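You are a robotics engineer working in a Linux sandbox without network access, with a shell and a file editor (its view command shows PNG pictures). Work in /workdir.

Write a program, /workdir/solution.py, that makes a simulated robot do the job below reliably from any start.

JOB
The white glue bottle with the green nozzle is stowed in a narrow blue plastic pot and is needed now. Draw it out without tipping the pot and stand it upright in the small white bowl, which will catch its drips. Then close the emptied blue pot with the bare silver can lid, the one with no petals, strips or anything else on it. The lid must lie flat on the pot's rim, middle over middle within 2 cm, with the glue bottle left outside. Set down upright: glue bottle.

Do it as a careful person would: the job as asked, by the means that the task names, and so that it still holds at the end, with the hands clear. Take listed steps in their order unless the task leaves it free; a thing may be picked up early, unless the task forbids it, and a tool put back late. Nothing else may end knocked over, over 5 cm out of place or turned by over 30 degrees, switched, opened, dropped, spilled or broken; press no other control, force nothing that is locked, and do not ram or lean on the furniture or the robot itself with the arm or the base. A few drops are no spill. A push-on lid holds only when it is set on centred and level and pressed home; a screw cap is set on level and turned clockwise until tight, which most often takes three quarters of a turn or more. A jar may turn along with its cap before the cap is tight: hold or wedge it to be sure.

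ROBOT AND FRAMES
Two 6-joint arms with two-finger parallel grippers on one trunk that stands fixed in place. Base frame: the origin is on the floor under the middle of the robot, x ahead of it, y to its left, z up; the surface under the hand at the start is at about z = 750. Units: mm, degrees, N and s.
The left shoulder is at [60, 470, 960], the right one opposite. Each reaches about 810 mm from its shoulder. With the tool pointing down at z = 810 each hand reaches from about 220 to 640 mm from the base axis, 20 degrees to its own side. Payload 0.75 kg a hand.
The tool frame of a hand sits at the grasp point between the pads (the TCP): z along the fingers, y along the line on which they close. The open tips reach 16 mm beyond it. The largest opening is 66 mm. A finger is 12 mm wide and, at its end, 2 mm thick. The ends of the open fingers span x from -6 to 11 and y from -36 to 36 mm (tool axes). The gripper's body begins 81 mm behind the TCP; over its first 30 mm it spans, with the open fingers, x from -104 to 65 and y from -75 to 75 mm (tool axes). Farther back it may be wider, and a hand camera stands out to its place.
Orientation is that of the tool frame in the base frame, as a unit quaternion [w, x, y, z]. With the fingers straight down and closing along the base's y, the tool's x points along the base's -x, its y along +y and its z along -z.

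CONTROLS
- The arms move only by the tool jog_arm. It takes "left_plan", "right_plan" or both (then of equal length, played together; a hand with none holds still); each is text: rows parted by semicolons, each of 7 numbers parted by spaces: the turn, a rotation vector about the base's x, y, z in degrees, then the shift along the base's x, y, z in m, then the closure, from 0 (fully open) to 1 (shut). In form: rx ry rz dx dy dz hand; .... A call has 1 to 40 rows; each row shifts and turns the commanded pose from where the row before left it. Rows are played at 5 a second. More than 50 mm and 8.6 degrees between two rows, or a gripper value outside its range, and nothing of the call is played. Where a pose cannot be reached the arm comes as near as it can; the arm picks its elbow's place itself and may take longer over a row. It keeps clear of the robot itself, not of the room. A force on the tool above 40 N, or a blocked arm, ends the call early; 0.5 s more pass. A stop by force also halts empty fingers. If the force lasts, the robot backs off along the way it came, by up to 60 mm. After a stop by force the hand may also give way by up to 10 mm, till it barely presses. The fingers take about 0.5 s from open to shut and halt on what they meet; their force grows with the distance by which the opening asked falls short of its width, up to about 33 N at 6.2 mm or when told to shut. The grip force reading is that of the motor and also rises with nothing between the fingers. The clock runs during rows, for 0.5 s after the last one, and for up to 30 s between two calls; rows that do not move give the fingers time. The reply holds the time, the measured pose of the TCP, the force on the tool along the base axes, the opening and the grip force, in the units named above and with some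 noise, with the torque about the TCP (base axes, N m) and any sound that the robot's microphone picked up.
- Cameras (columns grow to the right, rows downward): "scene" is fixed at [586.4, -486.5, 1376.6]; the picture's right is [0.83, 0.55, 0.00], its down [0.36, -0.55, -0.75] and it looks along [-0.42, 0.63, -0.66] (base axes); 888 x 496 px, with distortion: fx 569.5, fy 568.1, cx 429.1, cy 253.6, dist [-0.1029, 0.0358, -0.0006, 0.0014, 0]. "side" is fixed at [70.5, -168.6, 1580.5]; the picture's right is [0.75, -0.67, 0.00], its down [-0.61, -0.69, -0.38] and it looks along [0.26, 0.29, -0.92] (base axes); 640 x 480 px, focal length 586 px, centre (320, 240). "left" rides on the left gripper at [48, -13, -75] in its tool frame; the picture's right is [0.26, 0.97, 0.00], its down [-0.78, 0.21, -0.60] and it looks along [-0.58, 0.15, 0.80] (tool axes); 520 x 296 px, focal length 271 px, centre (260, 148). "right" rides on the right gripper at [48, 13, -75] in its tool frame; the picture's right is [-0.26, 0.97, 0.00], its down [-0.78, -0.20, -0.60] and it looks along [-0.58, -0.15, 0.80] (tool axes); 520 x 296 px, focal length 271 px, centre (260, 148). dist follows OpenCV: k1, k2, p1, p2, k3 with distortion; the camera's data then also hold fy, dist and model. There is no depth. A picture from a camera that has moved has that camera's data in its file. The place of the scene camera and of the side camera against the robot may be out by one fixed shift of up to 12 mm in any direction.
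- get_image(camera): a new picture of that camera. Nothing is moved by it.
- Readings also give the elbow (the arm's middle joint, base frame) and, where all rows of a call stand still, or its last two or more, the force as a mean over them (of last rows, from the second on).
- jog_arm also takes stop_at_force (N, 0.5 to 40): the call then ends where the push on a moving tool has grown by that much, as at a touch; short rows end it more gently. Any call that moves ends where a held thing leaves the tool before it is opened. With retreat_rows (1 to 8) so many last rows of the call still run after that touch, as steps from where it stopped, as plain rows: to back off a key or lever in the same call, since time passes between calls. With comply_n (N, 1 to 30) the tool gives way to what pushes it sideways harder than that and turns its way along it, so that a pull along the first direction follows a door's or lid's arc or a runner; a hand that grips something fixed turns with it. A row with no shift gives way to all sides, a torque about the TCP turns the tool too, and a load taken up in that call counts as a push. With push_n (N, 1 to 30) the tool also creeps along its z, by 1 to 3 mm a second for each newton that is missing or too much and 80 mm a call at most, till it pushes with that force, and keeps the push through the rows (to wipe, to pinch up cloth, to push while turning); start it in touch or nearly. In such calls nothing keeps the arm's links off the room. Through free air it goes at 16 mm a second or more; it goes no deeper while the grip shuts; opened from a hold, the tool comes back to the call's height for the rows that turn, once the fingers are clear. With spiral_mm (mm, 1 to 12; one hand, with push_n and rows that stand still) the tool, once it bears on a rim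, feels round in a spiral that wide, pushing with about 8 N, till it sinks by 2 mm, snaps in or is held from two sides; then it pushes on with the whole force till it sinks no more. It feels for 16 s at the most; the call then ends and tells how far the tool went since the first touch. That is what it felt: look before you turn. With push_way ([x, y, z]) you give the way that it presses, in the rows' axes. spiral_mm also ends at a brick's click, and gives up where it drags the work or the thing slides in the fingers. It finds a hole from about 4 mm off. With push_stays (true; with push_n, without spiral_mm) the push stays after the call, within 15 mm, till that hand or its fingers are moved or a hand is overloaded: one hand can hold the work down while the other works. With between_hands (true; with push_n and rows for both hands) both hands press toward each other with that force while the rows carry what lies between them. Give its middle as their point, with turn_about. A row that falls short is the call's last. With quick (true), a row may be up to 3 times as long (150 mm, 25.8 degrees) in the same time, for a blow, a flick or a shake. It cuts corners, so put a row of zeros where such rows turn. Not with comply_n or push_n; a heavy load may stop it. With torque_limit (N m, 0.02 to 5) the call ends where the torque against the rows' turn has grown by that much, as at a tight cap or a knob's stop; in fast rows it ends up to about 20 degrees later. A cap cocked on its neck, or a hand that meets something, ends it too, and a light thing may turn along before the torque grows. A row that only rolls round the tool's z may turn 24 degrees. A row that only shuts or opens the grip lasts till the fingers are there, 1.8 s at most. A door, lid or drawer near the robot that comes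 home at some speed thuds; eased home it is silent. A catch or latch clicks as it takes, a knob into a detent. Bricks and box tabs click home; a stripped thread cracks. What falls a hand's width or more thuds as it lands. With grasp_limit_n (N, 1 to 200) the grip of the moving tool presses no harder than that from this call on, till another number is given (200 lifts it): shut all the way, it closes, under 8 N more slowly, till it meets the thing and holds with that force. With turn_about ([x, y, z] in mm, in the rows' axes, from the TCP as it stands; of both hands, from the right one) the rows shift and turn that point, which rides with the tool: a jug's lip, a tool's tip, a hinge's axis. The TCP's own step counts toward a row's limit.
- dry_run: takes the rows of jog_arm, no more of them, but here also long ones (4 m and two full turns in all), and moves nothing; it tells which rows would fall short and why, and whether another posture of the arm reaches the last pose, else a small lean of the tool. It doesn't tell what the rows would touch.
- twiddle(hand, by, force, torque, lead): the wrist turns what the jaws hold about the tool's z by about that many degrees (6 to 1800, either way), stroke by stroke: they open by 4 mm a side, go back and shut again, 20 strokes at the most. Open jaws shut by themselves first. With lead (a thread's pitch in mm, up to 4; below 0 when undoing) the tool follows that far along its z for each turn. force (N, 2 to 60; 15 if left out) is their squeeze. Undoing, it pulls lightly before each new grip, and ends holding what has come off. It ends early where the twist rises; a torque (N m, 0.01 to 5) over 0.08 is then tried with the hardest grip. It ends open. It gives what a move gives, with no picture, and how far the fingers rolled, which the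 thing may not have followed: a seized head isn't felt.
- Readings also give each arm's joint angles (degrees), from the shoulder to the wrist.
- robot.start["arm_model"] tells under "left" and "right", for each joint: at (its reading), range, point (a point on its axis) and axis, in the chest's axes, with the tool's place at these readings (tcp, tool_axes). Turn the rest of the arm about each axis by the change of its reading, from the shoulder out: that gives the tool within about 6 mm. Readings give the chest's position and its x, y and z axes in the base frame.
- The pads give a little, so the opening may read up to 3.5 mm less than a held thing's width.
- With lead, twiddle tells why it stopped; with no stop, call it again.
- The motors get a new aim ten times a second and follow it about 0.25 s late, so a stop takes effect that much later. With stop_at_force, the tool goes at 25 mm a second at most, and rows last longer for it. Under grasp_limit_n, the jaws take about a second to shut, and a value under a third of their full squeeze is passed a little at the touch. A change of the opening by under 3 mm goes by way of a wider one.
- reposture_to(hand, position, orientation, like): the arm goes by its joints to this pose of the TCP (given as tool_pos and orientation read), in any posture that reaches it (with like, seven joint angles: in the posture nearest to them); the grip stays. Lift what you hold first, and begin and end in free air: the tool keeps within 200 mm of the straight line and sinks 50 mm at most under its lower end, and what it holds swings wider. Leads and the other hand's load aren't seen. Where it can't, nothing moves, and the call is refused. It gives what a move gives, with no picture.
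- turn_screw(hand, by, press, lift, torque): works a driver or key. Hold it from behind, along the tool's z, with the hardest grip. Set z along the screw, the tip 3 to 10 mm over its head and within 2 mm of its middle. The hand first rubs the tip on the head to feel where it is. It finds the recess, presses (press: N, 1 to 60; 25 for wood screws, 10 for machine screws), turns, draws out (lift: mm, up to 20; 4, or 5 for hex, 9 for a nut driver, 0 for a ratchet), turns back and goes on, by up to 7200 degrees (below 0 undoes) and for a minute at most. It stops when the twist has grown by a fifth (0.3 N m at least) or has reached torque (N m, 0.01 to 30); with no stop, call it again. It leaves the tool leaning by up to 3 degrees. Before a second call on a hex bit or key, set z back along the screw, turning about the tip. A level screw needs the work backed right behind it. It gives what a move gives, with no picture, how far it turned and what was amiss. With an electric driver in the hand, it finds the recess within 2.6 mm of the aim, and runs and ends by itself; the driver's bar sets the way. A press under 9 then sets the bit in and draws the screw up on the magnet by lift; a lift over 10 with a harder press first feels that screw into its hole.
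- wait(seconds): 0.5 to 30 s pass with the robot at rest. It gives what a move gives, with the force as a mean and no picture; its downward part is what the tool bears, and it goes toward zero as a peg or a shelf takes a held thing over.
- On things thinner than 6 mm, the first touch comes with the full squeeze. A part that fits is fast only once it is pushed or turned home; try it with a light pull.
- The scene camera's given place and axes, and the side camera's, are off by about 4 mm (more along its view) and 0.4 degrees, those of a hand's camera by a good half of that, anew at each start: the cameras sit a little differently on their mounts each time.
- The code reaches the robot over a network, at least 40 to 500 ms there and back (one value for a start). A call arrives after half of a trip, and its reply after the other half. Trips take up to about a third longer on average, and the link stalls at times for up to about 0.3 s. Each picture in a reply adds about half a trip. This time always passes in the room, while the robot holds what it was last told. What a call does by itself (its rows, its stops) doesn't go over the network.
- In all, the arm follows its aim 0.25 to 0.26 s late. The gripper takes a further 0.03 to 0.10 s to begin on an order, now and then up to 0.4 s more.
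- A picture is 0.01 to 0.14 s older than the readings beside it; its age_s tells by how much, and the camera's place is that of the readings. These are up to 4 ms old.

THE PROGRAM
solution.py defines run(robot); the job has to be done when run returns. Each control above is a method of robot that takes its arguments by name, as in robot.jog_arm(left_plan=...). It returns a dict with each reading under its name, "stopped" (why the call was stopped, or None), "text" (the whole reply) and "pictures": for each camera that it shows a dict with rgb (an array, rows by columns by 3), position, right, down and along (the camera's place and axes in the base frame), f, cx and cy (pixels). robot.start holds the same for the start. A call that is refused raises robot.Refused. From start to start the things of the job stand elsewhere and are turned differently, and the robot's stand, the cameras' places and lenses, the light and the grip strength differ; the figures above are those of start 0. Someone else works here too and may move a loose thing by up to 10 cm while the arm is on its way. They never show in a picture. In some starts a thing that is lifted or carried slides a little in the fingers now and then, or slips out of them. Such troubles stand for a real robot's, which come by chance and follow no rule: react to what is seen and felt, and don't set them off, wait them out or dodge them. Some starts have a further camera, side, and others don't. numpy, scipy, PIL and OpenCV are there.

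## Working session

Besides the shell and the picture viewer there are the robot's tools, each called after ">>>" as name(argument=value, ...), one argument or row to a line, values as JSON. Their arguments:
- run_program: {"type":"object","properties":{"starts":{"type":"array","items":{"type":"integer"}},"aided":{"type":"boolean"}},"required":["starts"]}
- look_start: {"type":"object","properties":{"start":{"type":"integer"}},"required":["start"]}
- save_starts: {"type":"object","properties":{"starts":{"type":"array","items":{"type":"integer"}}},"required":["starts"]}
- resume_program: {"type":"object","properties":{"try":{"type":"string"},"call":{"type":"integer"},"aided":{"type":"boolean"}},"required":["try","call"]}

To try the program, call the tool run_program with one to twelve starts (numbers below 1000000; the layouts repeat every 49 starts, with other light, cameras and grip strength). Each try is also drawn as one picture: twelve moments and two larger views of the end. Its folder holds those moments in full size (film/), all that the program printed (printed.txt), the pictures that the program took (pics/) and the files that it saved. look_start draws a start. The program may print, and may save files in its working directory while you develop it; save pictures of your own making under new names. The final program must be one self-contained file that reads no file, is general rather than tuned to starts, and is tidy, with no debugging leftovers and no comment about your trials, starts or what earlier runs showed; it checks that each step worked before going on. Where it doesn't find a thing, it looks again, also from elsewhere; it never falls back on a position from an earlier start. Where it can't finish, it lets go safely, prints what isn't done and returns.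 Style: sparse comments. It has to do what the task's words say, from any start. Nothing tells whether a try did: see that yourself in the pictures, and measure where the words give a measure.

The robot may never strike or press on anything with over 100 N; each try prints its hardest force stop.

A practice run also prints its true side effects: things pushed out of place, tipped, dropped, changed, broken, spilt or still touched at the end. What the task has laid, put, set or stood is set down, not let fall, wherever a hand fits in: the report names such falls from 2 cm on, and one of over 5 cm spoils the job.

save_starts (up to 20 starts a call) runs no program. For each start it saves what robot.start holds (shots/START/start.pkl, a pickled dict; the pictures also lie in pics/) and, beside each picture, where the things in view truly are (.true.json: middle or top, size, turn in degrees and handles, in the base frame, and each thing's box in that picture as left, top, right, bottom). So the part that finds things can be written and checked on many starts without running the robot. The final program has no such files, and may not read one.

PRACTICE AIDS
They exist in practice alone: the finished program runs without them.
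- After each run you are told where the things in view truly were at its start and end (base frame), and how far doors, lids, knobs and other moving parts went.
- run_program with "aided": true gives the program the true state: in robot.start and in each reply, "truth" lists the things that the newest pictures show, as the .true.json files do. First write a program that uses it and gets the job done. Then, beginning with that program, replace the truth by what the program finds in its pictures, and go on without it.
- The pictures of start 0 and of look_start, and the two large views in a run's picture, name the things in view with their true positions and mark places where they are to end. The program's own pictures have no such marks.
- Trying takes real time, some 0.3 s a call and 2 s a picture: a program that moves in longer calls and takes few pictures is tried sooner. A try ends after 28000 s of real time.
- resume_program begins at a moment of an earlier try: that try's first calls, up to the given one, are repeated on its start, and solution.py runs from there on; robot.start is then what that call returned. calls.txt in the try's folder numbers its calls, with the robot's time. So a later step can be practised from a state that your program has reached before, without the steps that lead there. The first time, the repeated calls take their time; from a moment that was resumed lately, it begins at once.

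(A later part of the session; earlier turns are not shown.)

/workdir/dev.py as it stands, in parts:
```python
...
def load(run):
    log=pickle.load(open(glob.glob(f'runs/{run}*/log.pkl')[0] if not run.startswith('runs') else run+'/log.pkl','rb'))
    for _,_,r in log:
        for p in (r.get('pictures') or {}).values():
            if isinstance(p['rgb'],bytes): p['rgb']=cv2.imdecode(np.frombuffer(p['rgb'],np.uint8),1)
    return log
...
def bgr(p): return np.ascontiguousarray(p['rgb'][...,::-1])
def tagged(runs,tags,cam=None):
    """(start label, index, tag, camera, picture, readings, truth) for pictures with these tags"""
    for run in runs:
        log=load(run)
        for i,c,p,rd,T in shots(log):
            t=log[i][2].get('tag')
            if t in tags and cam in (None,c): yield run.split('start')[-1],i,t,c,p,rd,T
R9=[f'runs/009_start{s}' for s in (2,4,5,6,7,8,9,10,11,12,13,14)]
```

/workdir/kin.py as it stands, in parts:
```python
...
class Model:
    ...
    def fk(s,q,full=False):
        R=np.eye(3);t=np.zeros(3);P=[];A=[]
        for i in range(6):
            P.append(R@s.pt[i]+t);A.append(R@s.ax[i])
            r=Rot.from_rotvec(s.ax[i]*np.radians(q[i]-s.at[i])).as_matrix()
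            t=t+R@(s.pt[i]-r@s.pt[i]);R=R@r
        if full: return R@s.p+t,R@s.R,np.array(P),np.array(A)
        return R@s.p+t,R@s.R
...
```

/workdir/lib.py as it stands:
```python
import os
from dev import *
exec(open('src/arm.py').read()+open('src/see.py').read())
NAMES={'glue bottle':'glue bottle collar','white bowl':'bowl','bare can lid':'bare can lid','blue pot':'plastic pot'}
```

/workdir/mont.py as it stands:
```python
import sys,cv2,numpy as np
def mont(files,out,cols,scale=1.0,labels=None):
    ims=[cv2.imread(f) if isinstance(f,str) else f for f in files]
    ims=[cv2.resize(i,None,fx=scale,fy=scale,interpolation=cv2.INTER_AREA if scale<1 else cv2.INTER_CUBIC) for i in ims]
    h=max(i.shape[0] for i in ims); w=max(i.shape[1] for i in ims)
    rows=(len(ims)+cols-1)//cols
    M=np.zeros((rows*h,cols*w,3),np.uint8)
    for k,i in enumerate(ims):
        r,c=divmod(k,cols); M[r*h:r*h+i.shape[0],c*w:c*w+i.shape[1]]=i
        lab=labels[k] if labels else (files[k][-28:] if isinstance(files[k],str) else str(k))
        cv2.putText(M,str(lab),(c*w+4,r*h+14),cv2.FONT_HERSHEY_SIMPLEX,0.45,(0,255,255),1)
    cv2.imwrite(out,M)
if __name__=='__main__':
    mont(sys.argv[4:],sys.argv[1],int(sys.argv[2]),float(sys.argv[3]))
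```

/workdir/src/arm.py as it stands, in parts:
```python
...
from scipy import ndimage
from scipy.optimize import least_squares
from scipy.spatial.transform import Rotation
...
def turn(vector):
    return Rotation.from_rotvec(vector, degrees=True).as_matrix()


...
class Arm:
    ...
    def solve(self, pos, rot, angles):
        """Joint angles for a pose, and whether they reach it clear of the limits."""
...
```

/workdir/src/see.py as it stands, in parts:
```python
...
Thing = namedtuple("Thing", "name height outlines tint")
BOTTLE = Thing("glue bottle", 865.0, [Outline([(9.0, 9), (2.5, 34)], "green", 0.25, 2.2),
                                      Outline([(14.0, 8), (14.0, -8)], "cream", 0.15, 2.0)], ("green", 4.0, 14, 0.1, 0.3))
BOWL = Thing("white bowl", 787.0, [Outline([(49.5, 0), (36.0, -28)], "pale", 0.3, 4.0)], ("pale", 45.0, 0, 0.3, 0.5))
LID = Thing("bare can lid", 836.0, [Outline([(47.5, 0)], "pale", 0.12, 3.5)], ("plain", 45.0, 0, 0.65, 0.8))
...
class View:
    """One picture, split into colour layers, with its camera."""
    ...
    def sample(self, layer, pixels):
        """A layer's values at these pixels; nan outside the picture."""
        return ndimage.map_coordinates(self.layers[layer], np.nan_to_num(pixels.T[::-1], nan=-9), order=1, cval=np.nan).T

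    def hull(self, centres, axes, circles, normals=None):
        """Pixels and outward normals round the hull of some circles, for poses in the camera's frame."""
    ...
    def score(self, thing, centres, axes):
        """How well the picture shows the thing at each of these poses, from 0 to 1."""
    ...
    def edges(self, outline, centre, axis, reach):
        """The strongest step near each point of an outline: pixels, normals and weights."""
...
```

```bash
cd /workdir && cat >> src/see.py <<'E'


class Track:
    """A thing's place and lean as one hand sees it, together with that hand's true turn against its readings."""

    def __init__(self, arm, thing, place, spread, lean=0.3):
        self.arm, self.thing = arm, thing
        self.state = np.r_[place, 0.0, 0.0, arm.skew]
        self.cover = np.diag(np.r_[np.broadcast_to(spread, 3), lean, lean, np.full(3, arm.skew_doubt)] ** 2)
        self.seen_from = arm.pos
        self.score = 0.0

    @property
    def place(self):
        return self.state[:3]

    @property
    def axis(self):
        return turn([*self.state[3:5], 0])[:, 2]

    def local(self, view, states):
        undo = turn(-states[..., 5:] @ self.arm.rot.T)
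        axes = turn(states[..., 3:6] * [1, 1, 0])[..., 2]
        carry = lambda vectors: np.einsum("...ij,...j->...i", undo, vectors)
        return view.local(self.arm.pos + carry(states[..., :3] - self.arm.pos), carry(axes))

    def refine(self, view, start, mean, cover):
        """Fit the outlines to the edges near them; the last unknown is how much wider blur makes them look."""
        whiten = np.linalg.inv(np.linalg.cholesky(cover))
        guess = np.r_[start, 0.0]
        for reach in (2.0, 1.5, 1.0, 0.7):
            found = [view.edges(outline, *self.local(view, guess[:8]), reach) for outline in self.thing.outlines]

            def misses(guesses):
                centres, axes = self.local(view, guesses[:, :8])
                return np.hstack([((view.hull(centres, axes, outline.circles, normals)[0] - points) * normals).sum(-1)
                                  for outline, (points, normals, _) in zip(self.thing.outlines, found)]) + guesses[:, 8:]

            for _ in range(3):
                miss = misses(np.vstack([guess, guess + 0.05 * np.eye(9)]))
                slope = (miss[1:] - miss[0]).T / 0.05
                weight = np.hstack([edge[2] for edge in found]) / (1 + (miss[0] / reach / 1.5) ** 2) ** 2
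                prior = block_diag(whiten.T @ whiten, 1 / 0.5 ** 2)
                sure = slope.T * weight @ slope + prior
                guess = guess - np.linalg.solve(sure, slope.T * weight @ miss[0] + prior @ (guess - np.r_[mean, 0.3]))
        return guess[:8], np.linalg.inv(sure)[:8, :8]

    def update(self, view, enough):
        """Search the picture round where the thing should be; take the result in if it scores enough."""
        way = np.linalg.norm(self.arm.pos - self.seen_from)
        cover = self.cover + np.diag(np.r_[np.full(3, 0.6 + 0.015 * way), 0, 0, np.full(3, 0.3 + 0.004 * way)] ** 2)
        root = np.linalg.cholesky(cover)
        draws = np.random.default_rng(0).normal(size=(8000, 8)) * np.linspace(0.3, 1.8, 8000)[:, None]
        states = self.state + draws @ root.T
        rate = lambda states: view.score(self.thing, *self.local(view, states))
        odd = lambda states: 0.004 * (np.linalg.solve(root, (states - self.state).T) ** 2).sum(0)
        fits = [self.refine(view, states[best], self.state, cover) for best in np.argsort(odd(states) - rate(states))[:5]]
        states = np.array([fit[0] for fit in fits])
        scores = rate(states)
        best = np.argmax(scores - odd(states))
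        self.score = scores[best]
        if self.score < enough:
            return False
        (self.state, self.cover), self.seen_from = fits[best], self.arm.pos
        self.arm.skew, self.arm.skew_doubt = self.state[5:], 0.7 + np.sqrt(np.diag(self.cover)[5:].mean())
        return True
E
sed -i 's/^from scipy.optimize import least_squares/from scipy.linalg import block_diag/' src/arm.py
cat >> lib.py <<'E'
class FakeArm:
    def __init__(s,hand): s.hand=hand; s.skew=np.zeros(3); s.skew_doubt=3.0
    def read(s,r):
        s.pos=np.array(r[s.hand+'_tool_pos'],float); s.rot=Rotation.from_quat(np.roll(r[s.hand+'_orientation'],-1)).as_matrix()
def overlay(p,v,tr,state=None,col=(0,0,255),k=2):
    im=cv2.resize(bgr(p),None,fx=k,fy=k,interpolation=cv2.INTER_CUBIC)
    c,a=tr.local(v,tr.state if state is None else state)
    for o in tr.thing.outlines:
        for q in v.hull(c,a,o.circles)[0]:
            if np.isfinite(q).all() and np.abs(q).max()<2000: cv2.circle(im,tuple(np.round((q+.5)*k-.5).astype(int)),1,col,-1)
    return im
E
cat > t_track.py <<'E'
from lib import *
import sys,time
kind=sys.argv[1]
thing,hand,tags={'bottle':(BOTTLE,'left',('bottle110','bottle50','bottle0')),'lid':(LID,'right',('lid0','lid1','lid2','lid3')),'bowl':(BOWL,'left',('bowlside','bowl112','bowl50','bowl15'))}[kind]
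rng=np.random.default_rng(1);ims=[];lab=[]
for run in R9:
    arm=FakeArm(hand);tr=None;seen=set();line=''
    for s,i,t,c,p,rd,T in tagged([run],tags,hand):
        if t in seen: break
        seen.add(t);arm.read(rd);v=View(p)
        true=np.array(T[NAMES[thing.name]]['centre'],float);true[2]=thing.height
        if tr is None: tr=Track(arm,thing,true+[*rng.normal(size=2)*10,0],[20,20,8])
        t0=time.time();ok=tr.update(v,0.2);dt=time.time()-t0
        rel=arm.rot@turn(tr.state[5:]).T@arm.rot.T@(tr.place-arm.pos)
        line+=f' | {tr.score:.2f} {(tr.place-true)} {tr.state[5:]}'
        ims.append(overlay(p,v,tr)[0:440,300:720]);lab.append(f'{s} {t} {tr.score:.2f}')
    print(s,line)
print(dt)
mont(ims,'v/a.png',9 if kind=='bottle' else 8,0.5 if kind=='bottle' else .55,lab)
E
python3 t_track.py bottle
```

```text
2  | 0.71 [  2.1 -18.    0.5] [-0.2  1.7 -0.2] | 0.83 [ -6.3 -17.1   2.4] [-2.   0.  -2.3] | 0.75 [ -8.4 -13.3   3.1] [-2.  -2.8 -2.7]
4  | 0.68 [ 8.1 -5.8 -1.5] [0.1 5.1 0.2] | 0.75 [-1.  -1.9  0.9] [-0.1  1.9  0.5] | 0.73 [-3.1 -1.3  1.9] [-1.3  1.1 -1. ]
5  | 0.74 [ 9.3 -1.6 -4.3] [1.1 3.6 0.7] | 0.76 [-1.6 -7.5 -2.1] [-2.7  1.6 -2.3] | 0.81 [-3.9 -7.2 -1.3] [-3.9  0.6 -3.3]
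6  | 0.60 [-0.6  4.  -4. ] [-0.2  0.1 -0.1] | 0.67 [ 0.4  4.2 -4.2] [0.  0.6 0. ] | 0.80 [ 0.1  4.1 -3. ] [-0.2  0.4 -0.1]
7  | 0.67 [16.6  0.2 -7.2] [1.1 4.9 0.7] | 0.74 [ 9.  -1.1 -8.3] [-0.3  3.8 -0.7] | 0.78 [ 4.7 -0.5 -7.7] [-1.6  1.4 -1.7]
8  | 0.73 [-4.5  2.9 -3.8] [0.2 0.2 0.1] | 0.57 [ 4.3 11.3 -4.1] [4.  2.1 3.2] | 0.83 [ 4.8 12.7 -4. ] [4.5 2.2 3.4]
9  | 0.70 [-1.5 -0.8 -1.7] [ 0.5 -0.4  0.4] | 0.71 [-2.2  0.2 -1.1] [ 0.5 -0.7  0.4] | 0.77 [-2.   0.3  0.3] [-0.4 -0.9 -0.3]
10  | 0.74 [-3.   4.2 -2. ] [-0.1  0.3 -0.1] | 0.63 [ 3.9 11.  -2.9] [3.3 1.4 2.2] | 0.82 [ 5.  11.3 -1. ] [3.5 2.6 2.8]
11  | 0.70 [-0.9  0.6 -3.6] [ 0.3 -0.1  0.2] | 0.78 [ 0.1  0.8 -4.4] [0.4 0.2 0.3] | 0.78 [ 0.5  0.5 -3.2] [0.  0.9 0. ]
12  | 0.70 [ 3.9 -5.  -0.4] [0.4 3.5 0.3] | 0.79 [-1.7 -3.3  0.5] [-0.1  1.3  0. ] | 0.72 [-3.1 -3.2  1.1] [-1.2  1.5 -1.2]
13  | 0.67 [13.6 -8.6 -4.1] [1.7 4.  1.2] | 0.75 [ 4.6 -7.3 -3.1] [0.4 0.9 0.4] | 0.81 [ 3.1 -7.3 -3. ] [-0.5  0.6 -0.7]
14  | 0.79 [ -7.  -15.5   2. ] [-2.8 -1.5 -2.1] | 0.80 [-13.6 -15.8   3.2] [-4.  -4.1 -3.1] | 0.67 [-14.9 -14.9   5.7] [-4.6 -3.8 -3.3]
1.1643385887145996
```

View /workdir/v/a.png

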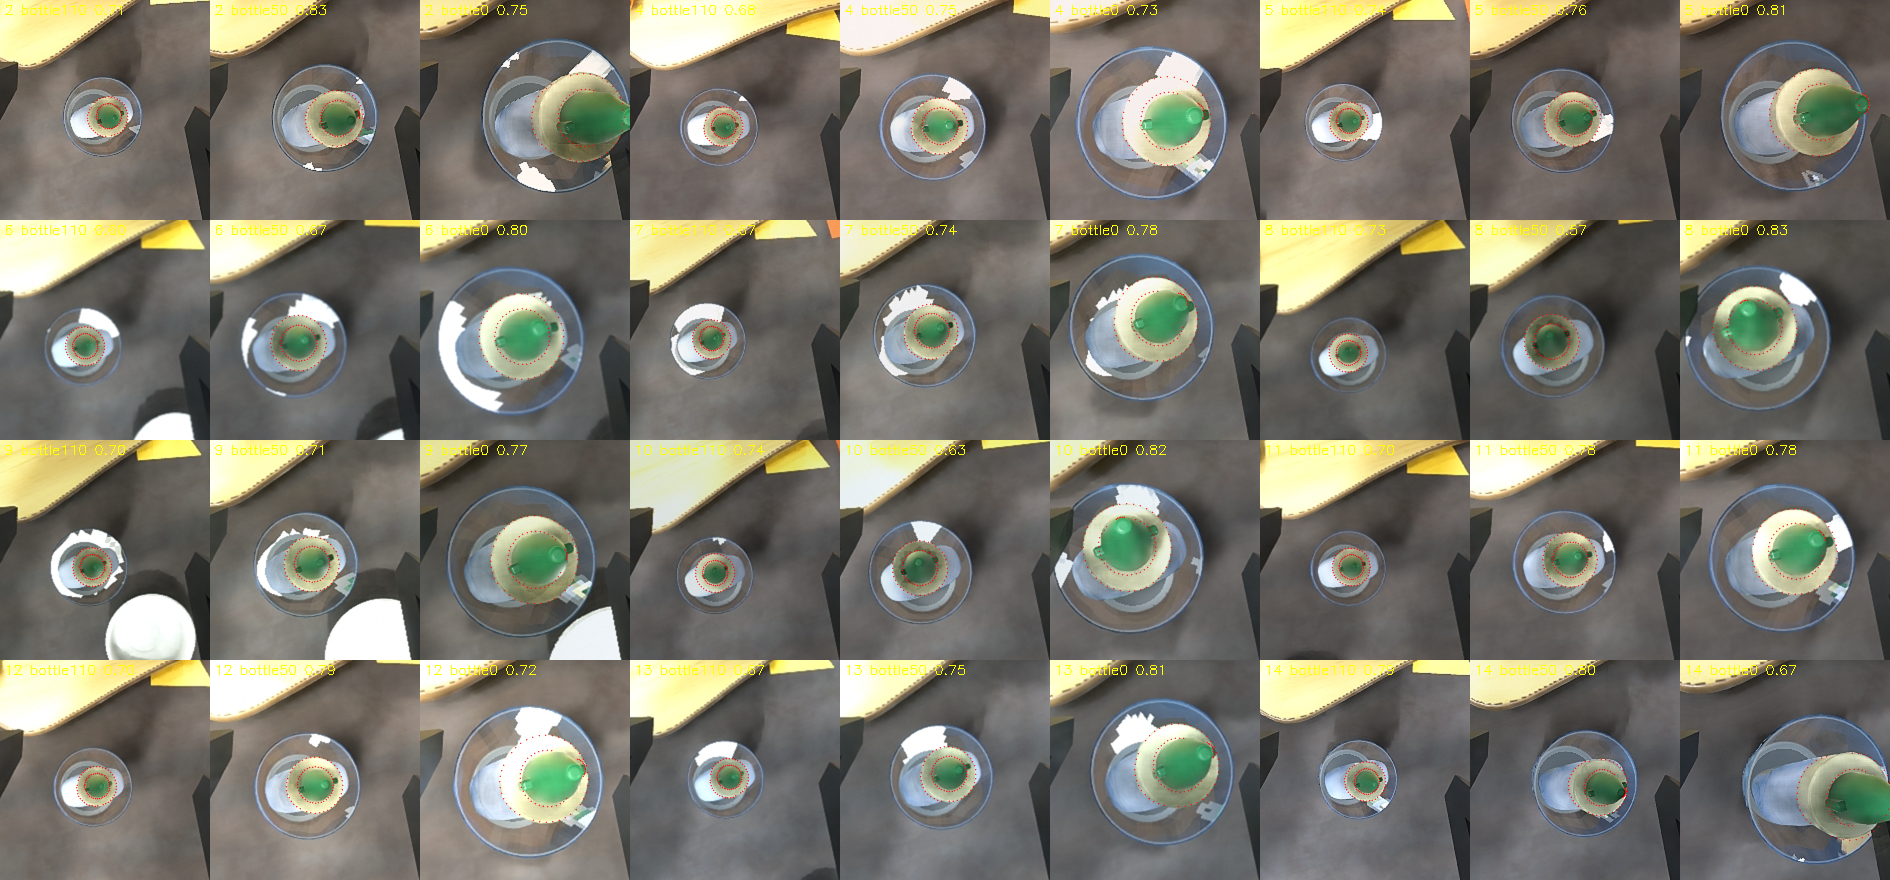

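```bash
cd /workdir && python3 - <<'E'
s=open('src/see.py').read()
a=s.index('    def refine(');b=s.index('    def update(')
s=s[:a]+'''    def refine(self, view, state, cover):
        """Fit the outlines to the edges near them. Blur and shading may widen or shift each by part of a pixel."""
        outlines = self.thing.outlines
        prior = block_diag(np.linalg.inv(cover), np.eye(3 * len(outlines)) / 0.7 ** 2)
        mean = np.r_[self.state, np.zeros(3 * len(outlines))]
        guess = np.r_[state, mean[8:]]
        for reach in (2.0, 1.5, 1.0, 0.7):
            found = [view.edges(outline, *self.local(view, guess[:8]), reach) for outline in outlines]
            bias = block_diag(*[np.c_[np.ones(len(normals)), normals] for _, normals, _ in found])
            for _ in range(3):
                poses = self.local(view, guess[:8] + 0.05 * np.eye(9, 8, -1))
                miss = np.hstack([((view.hull(*poses, outline.circles, normals)[0] - points) * normals).sum(-1)
                                  for outline, (points, normals, _) in zip(outlines, found)])
                slope = np.c_[(miss[1:] - miss[0]).T / 0.05, bias]
                miss = miss[0] + bias @ guess[8:]
                weighed = slope.T * np.hstack([edge[2] for edge in found]) / (1 + (miss / reach / 1.5) ** 2) ** 2
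                sure = weighed @ slope + prior
                guess = guess - np.linalg.solve(sure, weighed @ miss + prior @ (guess - mean))
        return guess[:8], np.linalg.inv(sure)[:8, :8]

'''+s[b:]
s=s.replace("self.refine(view, states[best], self.state, cover)","self.refine(view, states[best], cover)")
s=s.replace("0.3 + 0.004 * way","0.2 + 0.003 * way")
s=s.replace("[(9.0, 9), (2.5, 34)]","[(8.6, 9), (2.5, 34)]")
open('src/see.py','w').write(s)
E
python3 t_track.py bottle; python3 t_track.py lid
```

```text
2  | 0.76 [ -1.1 -12.   -0.5] [ 1.2 -1.2  0.8] | 0.85 [ -8.5 -14.    1.2] [-1.1 -3.4 -0.9] | 0.78 [ -8.5 -13.2   3.9] [-1.8 -3.4 -1.3]
4  | 0.73 [ 0.2 -3.8 -2.4] [-0.4  1.3 -0.3] | 0.78 [-2.5 -2.1 -1.9] [-0.3  0.1 -0.1] | 0.75 [-3.1 -1.8  0.8] [-1.3 -0.2 -1. ]
5  | 0.77 [ 1.5  1.6 -4.6] [ 0.6 -0.4  0.4] | 0.77 [-4.6 -7.7 -3.9] [-4.1 -0.9 -2.5] | 0.81 [-3.9 -7.6 -1.7] [-4.3  0.1 -2.8]
6  | 0.66 [-0.8  3.7 -6.1] [-0.2  0.1 -0.1] | 0.69 [ 1.   3.8 -5.6] [0.1 0.9 0.1] | 0.83 [ 0.3  3.8 -3.6] [-0.3  0.9 -0.2]
7  | 0.72 [ 7.2  3.3 -8.7] [-0.   0.5 -0. ] | 0.79 [  4.6  -0.8 -11.2] [-1.8  0.3 -1.2] | 0.82 [ 4.5 -1.2 -8.8] [-3.   0.6 -2. ]
8  | 0.77 [-4.7  2.5 -6.4] [-0.   0.2 -0. ] | 0.62 [ 5.4 12.  -6.4] [4.8 2.5 3.6] | 0.84 [ 5.3 12.8 -5.2] [4.7 2.  3.2]
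9  | 0.73 [-1.9 -1.  -3.9] [ 0.4 -0.5  0.3] | 0.76 [-2.  -0.1 -4.4] [ 0.6 -0.7  0.4] | 0.82 [-2.  -0.2 -0.5] [-0.2 -0.3 -0.2]
10  | 0.77 [-3.5  4.3 -4.6] [-0.1  0.  -0.1] | 0.65 [ 4.3 11.2 -4.3] [3.5 1.5 2.4] | 0.82 [ 5.4 11.3 -1.8] [3.5 2.4 2.8]
11  | 0.73 [-1.6  0.6 -6. ] [ 0.3 -0.3  0.2] | 0.82 [ 0.1  0.  -8. ] [0.3 0.4 0.2] | 0.80 [ 0.7  0.1 -4.5] [-0.   0.8 -0. ]
12  | 0.74 [-4.  -4.  -2.6] [-0.7 -0.4 -0.5] | 0.81 [-3.3 -2.9 -2.4] [-0.  -0.4 -0. ] | 0.74 [-3.1 -3.5  0.9] [-1.1  0.9 -0.7]
13  | 0.73 [ 4.1 -7.7 -5.5] [ 0.  -0.1  0. ] | 0.78 [ 2.9 -7.9 -6.1] [-0.3 -0.7 -0.2] | 0.83 [ 2.9 -7.8 -3.9] [-1.2 -0.1 -0.9]
14  | 0.80 [ -9.8 -11.2  -0.9] [-1.8 -3.8 -1.3] | 0.82 [-14.1 -16.3   2.3] [-4.3 -4.2 -3.1] | 0.68 [-14.8 -15.1   5.4] [-4.7 -4.  -3.2]
0.8302254676818848
2  | 0.79 [ 1.6  0.3 -1.3] [1.9 0.5 1.5] | 0.98 [ 1.5  1.5 -0. ] [1.3 0.6 1.8] | 0.96 [2.6 0.1 0.8] [1. 0. 2.] | 0.69 [2.  1.  1.9] [0.8 0.5 1.6]
4  | 0.85 [38.7 -3.3 -6.5] [ 0.5  0.7 -0.4] | 0.66 [27.4  4.1 -8.9] [0.4 3.5 0.1] | 0.69 [ 23.    6.4 -10.6] [0.9 4.6 0.8] | 0.75 [ 23.3   3.8 -10.9] [0.8 3.8 1.7]
5  | 0.77 [ 2.7 -2.5 -5. ] [-0.4  0.3  1.7] | 0.98 [ 1.4  0.5 -6.2] [-0.4  1.2  1.8] | 0.97 [-0.1  0.5 -5.4] [-0.7  1.4  1.8] | 0.76 [ 2.6 -0.8 -4.8] [-0.8  0.2  2. ]
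6  | 0.78 [-1.  -4.8  0.8] [0.8 0.6 0.4] | 0.99 [-0.4 -3.4  1.6] [0.5 0.8 0.5] | 0.98 [-0.7 -4.1  2.6] [0.1 0.6 0.7] | 0.69 [-0.1 -4.7  3.3] [0.  0.2 0.7]
7  | 0.80 [-2.3 -1.6  1.5] [1.  0.1 0.9] | 0.99 [-2.  -0.5  1. ] [0.9 0.2 1. ] | 0.99 [-1.1 -1.7  2. ] [ 0.7 -0.3  1.1] | 0.71 [-2.4 -0.5  3. ] [0.5 0.5 0.8]
8  | 0.83 [ 4.4 -4.5  2.4] [ 2.5  0.4 -0.8] | 0.97 [ 6.7 -5.1  2.3] [ 2.1 -0.2 -0.5] | 0.96 [ 7.4 -6.2  2.8] [ 2.  -0.7 -0.4] | 0.74 [ 5.4 -3.5  3.9] [ 1.8  0.8 -0.7]
8 
10  | 0.94 [13.  -6.1  0.8] [0.  1.6 4.7] | 0.99 [11.2 -3.2 -3.4] [0.2 2.4 5. ] | 0.98 [10.9 -3.4 -3.4] [-0.   2.4  5.4] | 0.99 [12.  -3.3 -2.2] [-0.1  2.2  5.4]
11  | 0.81 [-1.2  0.6 -4.4] [-0.3  0.6  2. ] | 0.98 [-2.3  4.  -4.6] [-0.4  1.6  1.9] | 0.98 [-1.5  2.9 -4.1] [-0.6  1.1  2.1] | 0.71 [ 0.7  1.5 -3. ] [-1.  -0.   2.3]
12  | 0.86 [ 41.6 -22.8  -7. ] [ 2.4  1.5 -5.4] | 0.92 [ 24.5 -12.2  -6.3] [ 1.1  5.7 -4.3] | 0.96 [ 21.5 -12.6  -5.2] [ 0.   5.6 -3.4] | 0.97 [ 20.2 -16.3  -2. ] [-1.   4.6 -2.6]
13  | 0.86 [-14.1   9.1   1.9] [ 2.2 -0.4  1.4] | 0.98 [-10.8   5.8   5.1] [ 2.1 -1.7  1.4] | 0.98 [-9.9  3.8  6.3] [ 2.1 -2.4  1.4] | 0.57 [-11.7   5.6   6.4] [ 2.2 -1.2  0.8]
14  | 0.75 [-1.8 -2.1  0.2] [ 0.7 -0.   0.7] | 0.97 [-3.8  0.7  1.7] [0.1 0.9 0.9] | 0.96 [-3.2 -0.3  2.6] [-0.1  0.5  0.9] | 0.69 [-2.  -1.3  3.5] [-0.3 -0.2  0.9]
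0.46222853660583496
```

View /workdir/v/a.png

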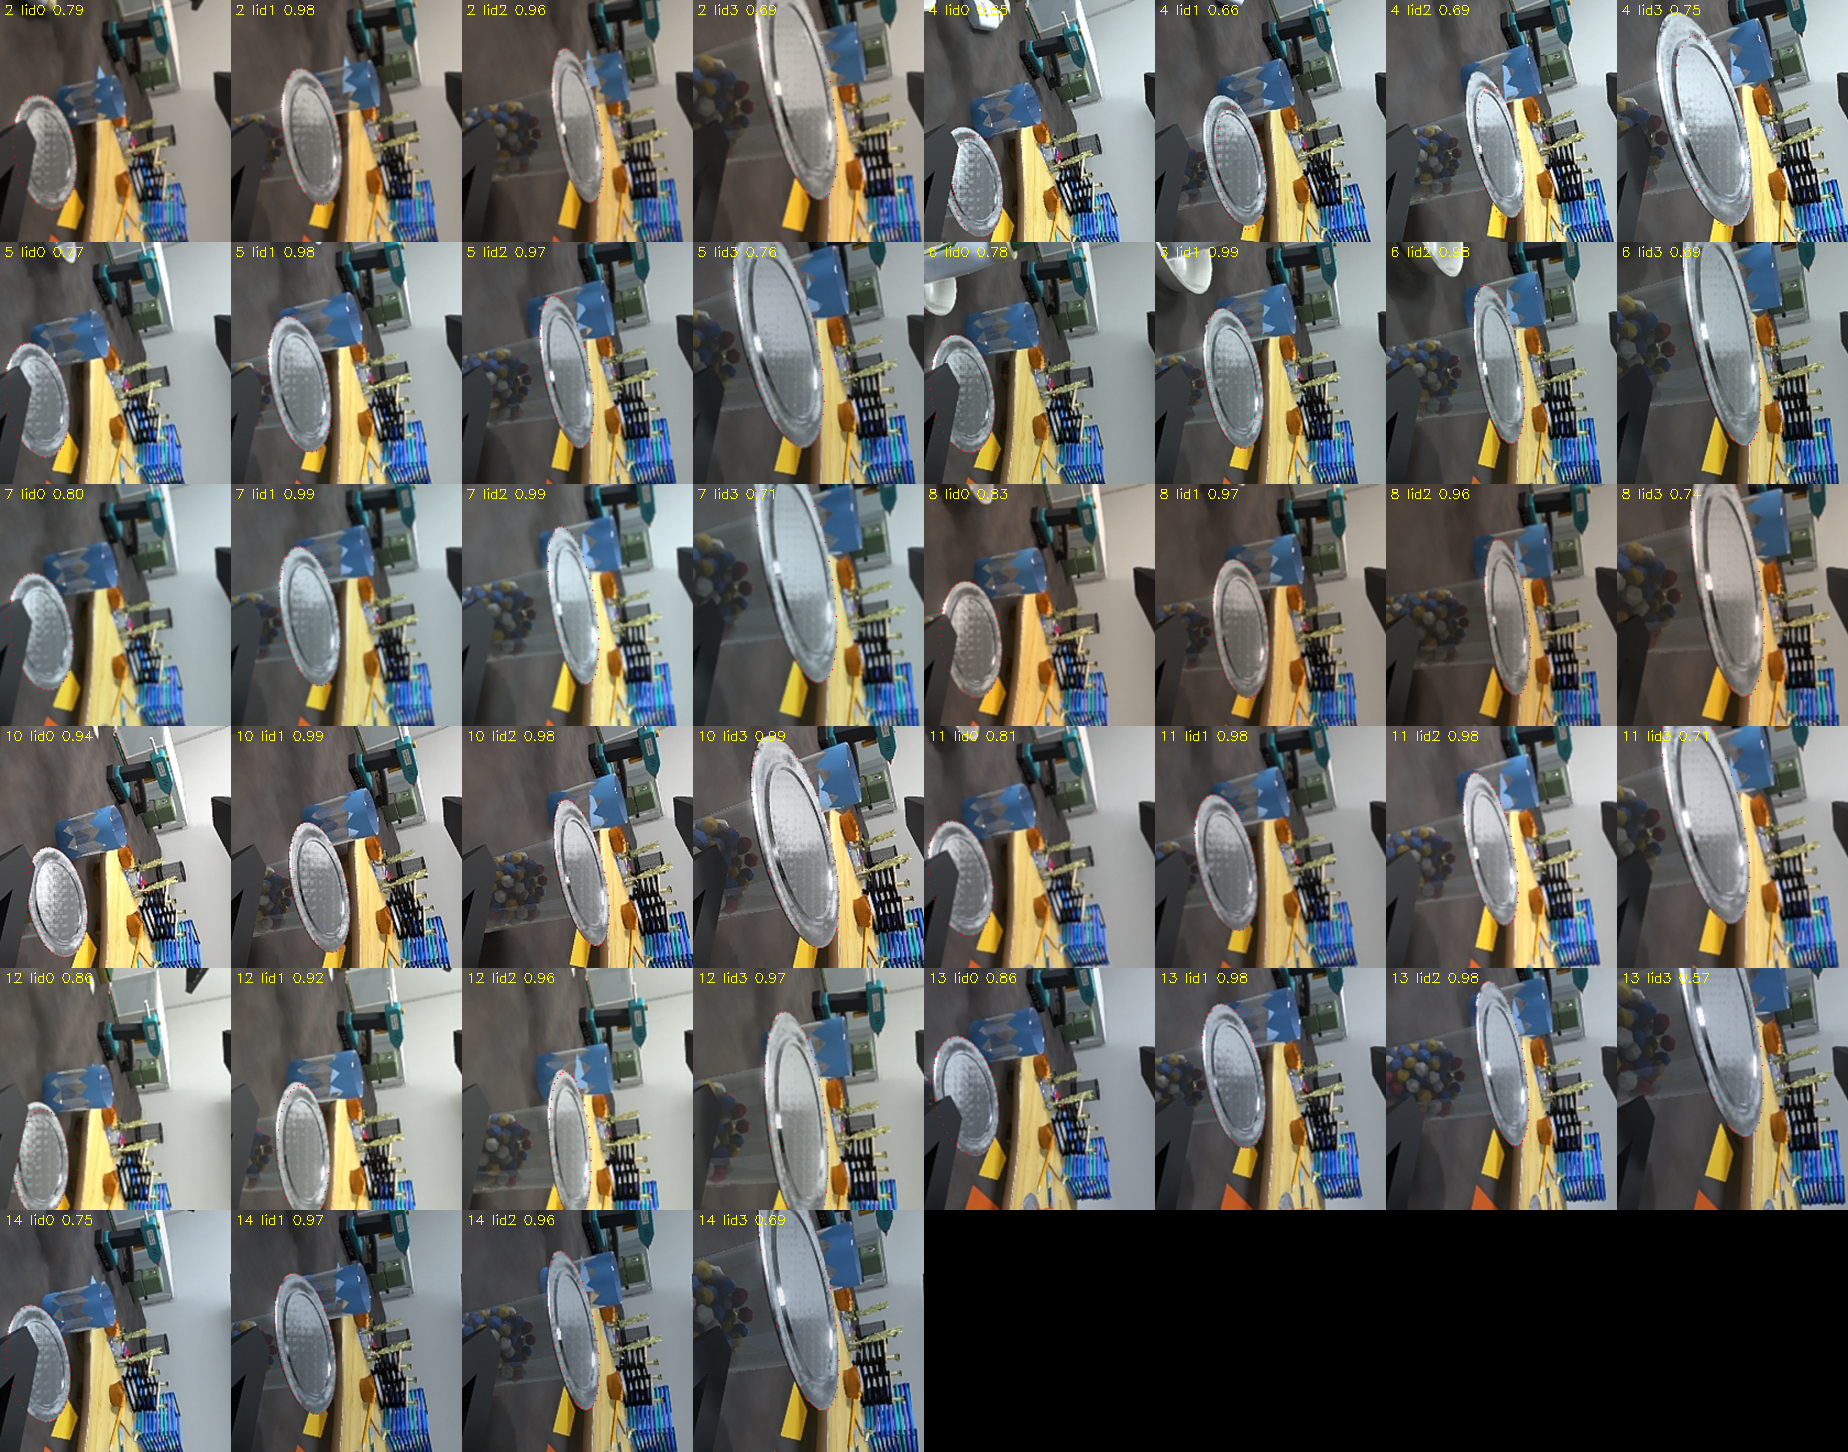

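```bash
cd /workdir && cat > t_prof.py <<'E'
from lib import *
rs=np.arange(24,52,1.0);np.set_printoptions(precision=0,linewidth=220)
print(' '*14,rs)
for run in R9[:1]+R9[2:6]+R9[7:9]:
    for s,i,t,c,p,rd,T in tagged([run],('lid1','over12'),None):
        arm=FakeArm(c);arm.read(rd);v=View(p)
        true=np.array(T['bare can lid']['centre'],float)
        tr=Track(arm,LID,true,[10,10,6],0.3 if t=='lid1' else 6);tr.update(v,0.2)
        cc,a=tr.local(v,tr.state)
        g=cv2.GaussianBlur(p['rgb'].astype(np.float32).min(2),(0,0),0.7)/255
        v.layers['g']=cv2.morphologyEx(g,cv2.MORPH_CLOSE,np.ones((7,7)))/(g+1e-3)-1
        print(f'{s:>2} {t:6} {tr.score:.2f}',np.array([np.nanmedian(v.sample('g',v.hull(cc,a,[(r,0)])[0])) for r in rs])*100)
E
python3 t_prof.py
```

```text
               [24. 25. 26. 27. 28. 29. 30. 31. 32. 33. 34. 35. 36. 37. 38. 39. 40. 41. 42. 43. 44. 45. 46. 47. 48. 49. 50. 51.]
 2 lid1   0.98 [ 1.  1.  1.  2.  3.  3.  3.  2.  2.  3.  6. 13. 12. 13. 13.  9.  3.  1.  0. -0. -0. -0. -0. -0. -0.  2.  4.  3.]
 2 over12 0.87 [ 1.  1.  1.  1.  1.  2.  3.  3.  2.  2.  3.  5.  5.  3.  7. 13. 14. 10.  7.  4.  2.  1.  0.  1.  3.  7.  7.  6.]
 5 lid1   0.98 [ 3.  3.  2.  2.  3.  4.  5.  5.  5.  4.  7. 11. 11. 11. 12. 10.  5.  2.  1.  1.  1.  0. -0. -0.  0.  5. 10.  8.]
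 5 over12 0.89 [ 2.  2.  2.  1.  1.  2.  3.  4.  4.  3.  2.  2.  4.  6. 10. 14. 14. 11.  5.  2.  3.  3.  1.  0.  2.  5.  3.  2.]
 6 lid1   0.99 [ 4.  3.  2.  2.  3.  4.  5.  4.  3.  4.  6. 12. 15. 15. 15. 13.  5.  3.  2.  0.  0.  0. -0. -0.  4.  9. 11. 11.]
 6 over12 0.83 [ 1.  1.  1.  1.  1.  1.  2.  2.  1.  1.  2.  2.  3.  3.  6. 12. 12.  8.  3.  1.  1.  0.  0.  1.  0.  2.  3.  2.]
 7 lid1   0.99 [ 2.  2.  2.  3.  2.  2.  3.  3.  3.  3.  4.  9. 10. 13. 14. 10.  5.  1.  0.  0. -0. -0. -0. -0. -0.  2.  6.  5.]
 7 over12 0.71 [ 1.  1.  1.  1.  1.  2.  2.  2.  3.  3.  2.  2.  4.  7.  7.  9. 11.  7.  4.  3.  3.  2.  0. -0.  1.  3.  3.  4.]
 8 lid1   0.97 [ 2.  1.  1.  2.  3.  3.  5.  4.  4.  5.  7.  9. 13. 15. 14. 10.  2.  1.  1. -0.  0.  0. -0. -0. -0.  4.  7.  7.]
 8 over12 0.90 [ 1.  1.  1.  1.  2.  2.  3.  3.  4.  3.  3.  2.  3.  3. 12. 19. 20. 14.  5.  2.  0.  0. -0.  0.  0.  0.  1.  2.]
10 lid1   0.99 [ 5.  5.  4.  3.  3.  4.  5.  6.  8.  9. 11. 13. 17. 12. 13. 13.  8.  3.  1.  1.  1.  1. -0. -0.  2. 11. 13.  9.]
10 over12 0.74 [ 3.  3.  2.  2.  2.  2.  3.  3.  3.  3.  2.  2.  6. 11. 10.  9.  7.  6.  6.  4.  2.  1. -0. -0. -0.  2.  2.  3.]
11 lid1   0.98 [ 2.  2.  2.  2.  3.  3.  3.  3.  3.  5.  6.  9. 10. 15. 14.  8.  3.  1.  1.  0. -0. -0. -0. -0. -0.  3. 11. 10.]
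11 over12 0.74 [ 1.  1.  1.  2.  3.  3.  4.  4.  4.  4.  2.  2.  2.  7.  9. 16. 18. 13.  5.  1.  2.  3.  0. -0. -0.  1.  2.  2.]
```

```bash
cd /workdir && python3 - <<'E'
from dev import *
ims=[];lab=[]
P=[np.array([(0,112),(85,112),(228,70),(228,165),(203,296),(0,296)]),np.array([(300,82),(420,145),(520,165),(520,296),(293,296),(288,165)])]
for s,i,t,c,p,rd,T in tagged([R9[k] for k in (0,5,7)],('bowlside','bowl112','bowl50','bowl15'),'left'):
    im=bgr(p);cv2.polylines(im,P,True,(0,0,255),1);ims.append(im);lab.append(f'{s} {i} {t}')
mont(ims,'v/a.png',4,0.9,lab)
E
```

```text
(no output)
```

View /workdir/v/a.png

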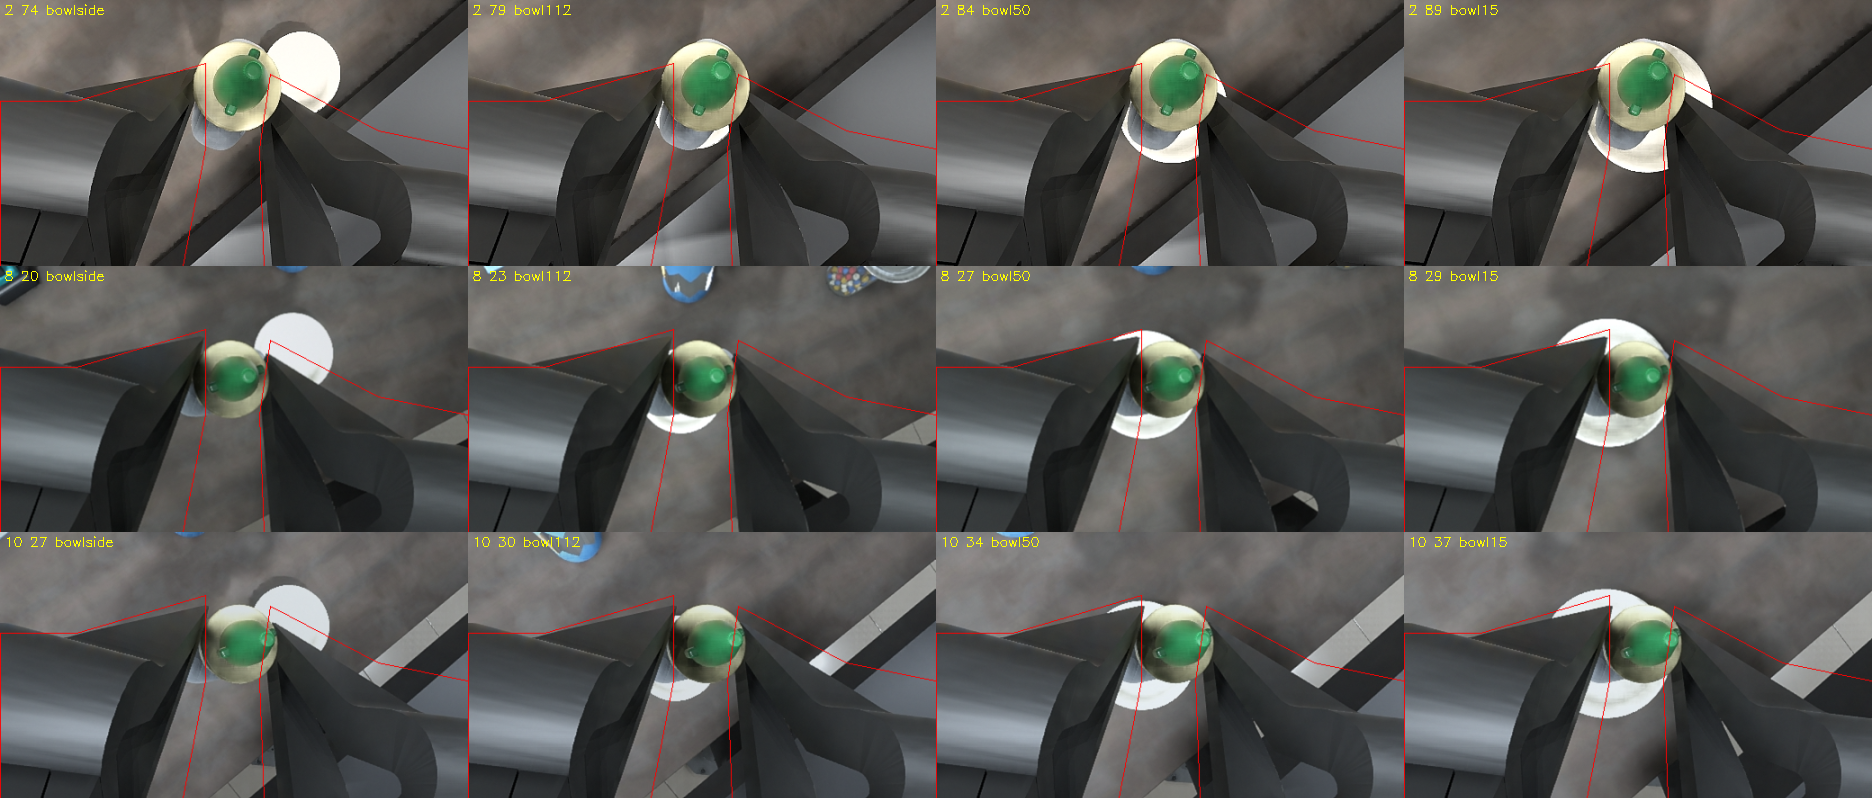

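```bash
cd /workdir && cat > t_band.py <<'E'
from lib import *
from kin import Model
np.set_printoptions(precision=2,suppress=True,linewidth=200)
import sys
for hand in ('left','right'):
  D=[]
  for k,run in enumerate(R9):
    N=pickle.load(open(run+'/notes.pkl','rb')).get(hand,[])
    M=Model(pickle.load(open('shots/0/start.pkl','rb')),hand)
    for q,q0,way,lag,cl in N:
        p,R,P,A=M.fk(q,True)
        wrist=P[3]*0+P[4]
        lever=np.cross(A,(wrist+p)/2-P)[:,2]/1000
        D.append(np.r_[k,way*(np.abs(q-q0)>0.3)*(np.sign(q-q0)==way),lag,lever,cl])
  D=np.array(D)
  for j in range(6):
    for w in (-1,1):
        m=D[:,1+j]==w; y=D[m,7+j]; x=D[m,13+j]; k=D[m,0]
        if j in (1,2,4):
            X=np.c_[np.ones(len(x)),x];b=np.linalg.lstsq(X,y,rcond=None)[0]
        else: X=np.ones((len(x),1));b=np.array([y.mean()])
        r=y-X@b; per=np.array([np.median(r[k==i]) if (k==i).any() else 0 for i in range(12)])
        print(hand,j,w,m.sum(),'fit',b,'lever',np.percentile(x,[5,95]),'sd',r.std().round(2),'between',per.std().round(2),'within',(r-per[k.astype(int)]).std().round(2))
E
python3 t_band.py
```

```text
left 0 -1 28 fit [-0.24] lever [ 0. -0.] sd 0.25 between 0.13 within 0.24
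left 0 1 36 fit [0.11] lever [-0.  0.] sd 0.22 between 0.16 within 0.16
left 1 -1 61 fit [0.78 6.54] lever [-0.59 -0.3 ] sd 0.5 between 0.38 within 0.26
left 1 1 119 fit [1.76 3.24] lever [-0.59 -0.35] sd 0.66 between 0.47 within 0.43
left 2 -1 98 fit [0.13 2.75] lever [-0.35 -0.32] sd 0.55 between 0.22 within 0.49
left 2 1 109 fit [ 0.12 -0.36] lever [-0.35 -0.29] sd 0.51 between 0.23 within 0.46
left 3 -1 113 fit [-0.37] lever [-0.02 -0.02] sd 0.82 between 0.19 within 0.8
left 3 1 76 fit [0.08] lever [-0.02 -0.01] sd 0.47 between 0.26 within 0.39
left 4 -1 108 fit [-0.43  0.69] lever [-0.06 -0.03] sd 0.4 between 0.21 within 0.35
left 4 1 82 fit [ -0.88 -18.81] lever [-0.05 -0.04] sd 0.42 between 0.22 within 0.36
left 5 -1 78 fit [-0.12] lever [0. 0.] sd 0.55 between 0.22 within 0.49
left 5 1 125 fit [0.26] lever [0. 0.] sd 0.77 between 0.21 within 0.73
right 0 -1 41 fit [-0.03] lever [0. 0.] sd 0.28 between 0.23 within 0.26
right 0 1 57 fit [0.2] lever [0. 0.] sd 0.13 between 0.09 within 0.11
right 1 -1 68 fit [0.02 5.37] lever [-0.58 -0.27] sd 0.32 between 0.18 within 0.31
right 1 1 88 fit [0.29 0.93] lever [-0.58 -0.24] sd 0.17 between 0.08 within 0.17
right 2 -1 118 fit [-0.56  1.28] lever [-0.32 -0.05] sd 0.25 between 0.08 within 0.24
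right 2 1 73 fit [ 0.05 -1.24] lever [-0.3  -0.09] sd 0.5 between 0.36 within 0.47
right 3 -1 81 fit [0.07] lever [0.01 0.07] sd 0.22 between 0.09 within 0.21
right 3 1 83 fit [0.23] lever [0.   0.07] sd 0.41 between 0.29 within 0.39
right 4 -1 63 fit [-1.09 -8.02] lever [-0.1 -0. ] sd 0.26 between 0.11 within 0.25
right 4 1 81 fit [-0.42 -5.36] lever [-0.1 -0. ] sd 0.25 between 0.11 within 0.25
right 5 -1 82 fit [-0.09] lever [0. 0.] sd 0.29 between 0.24 within 0.25
right 5 1 101 fit [0.09] lever [0. 0.] sd 0.28 between 0.12 within 0.27
```

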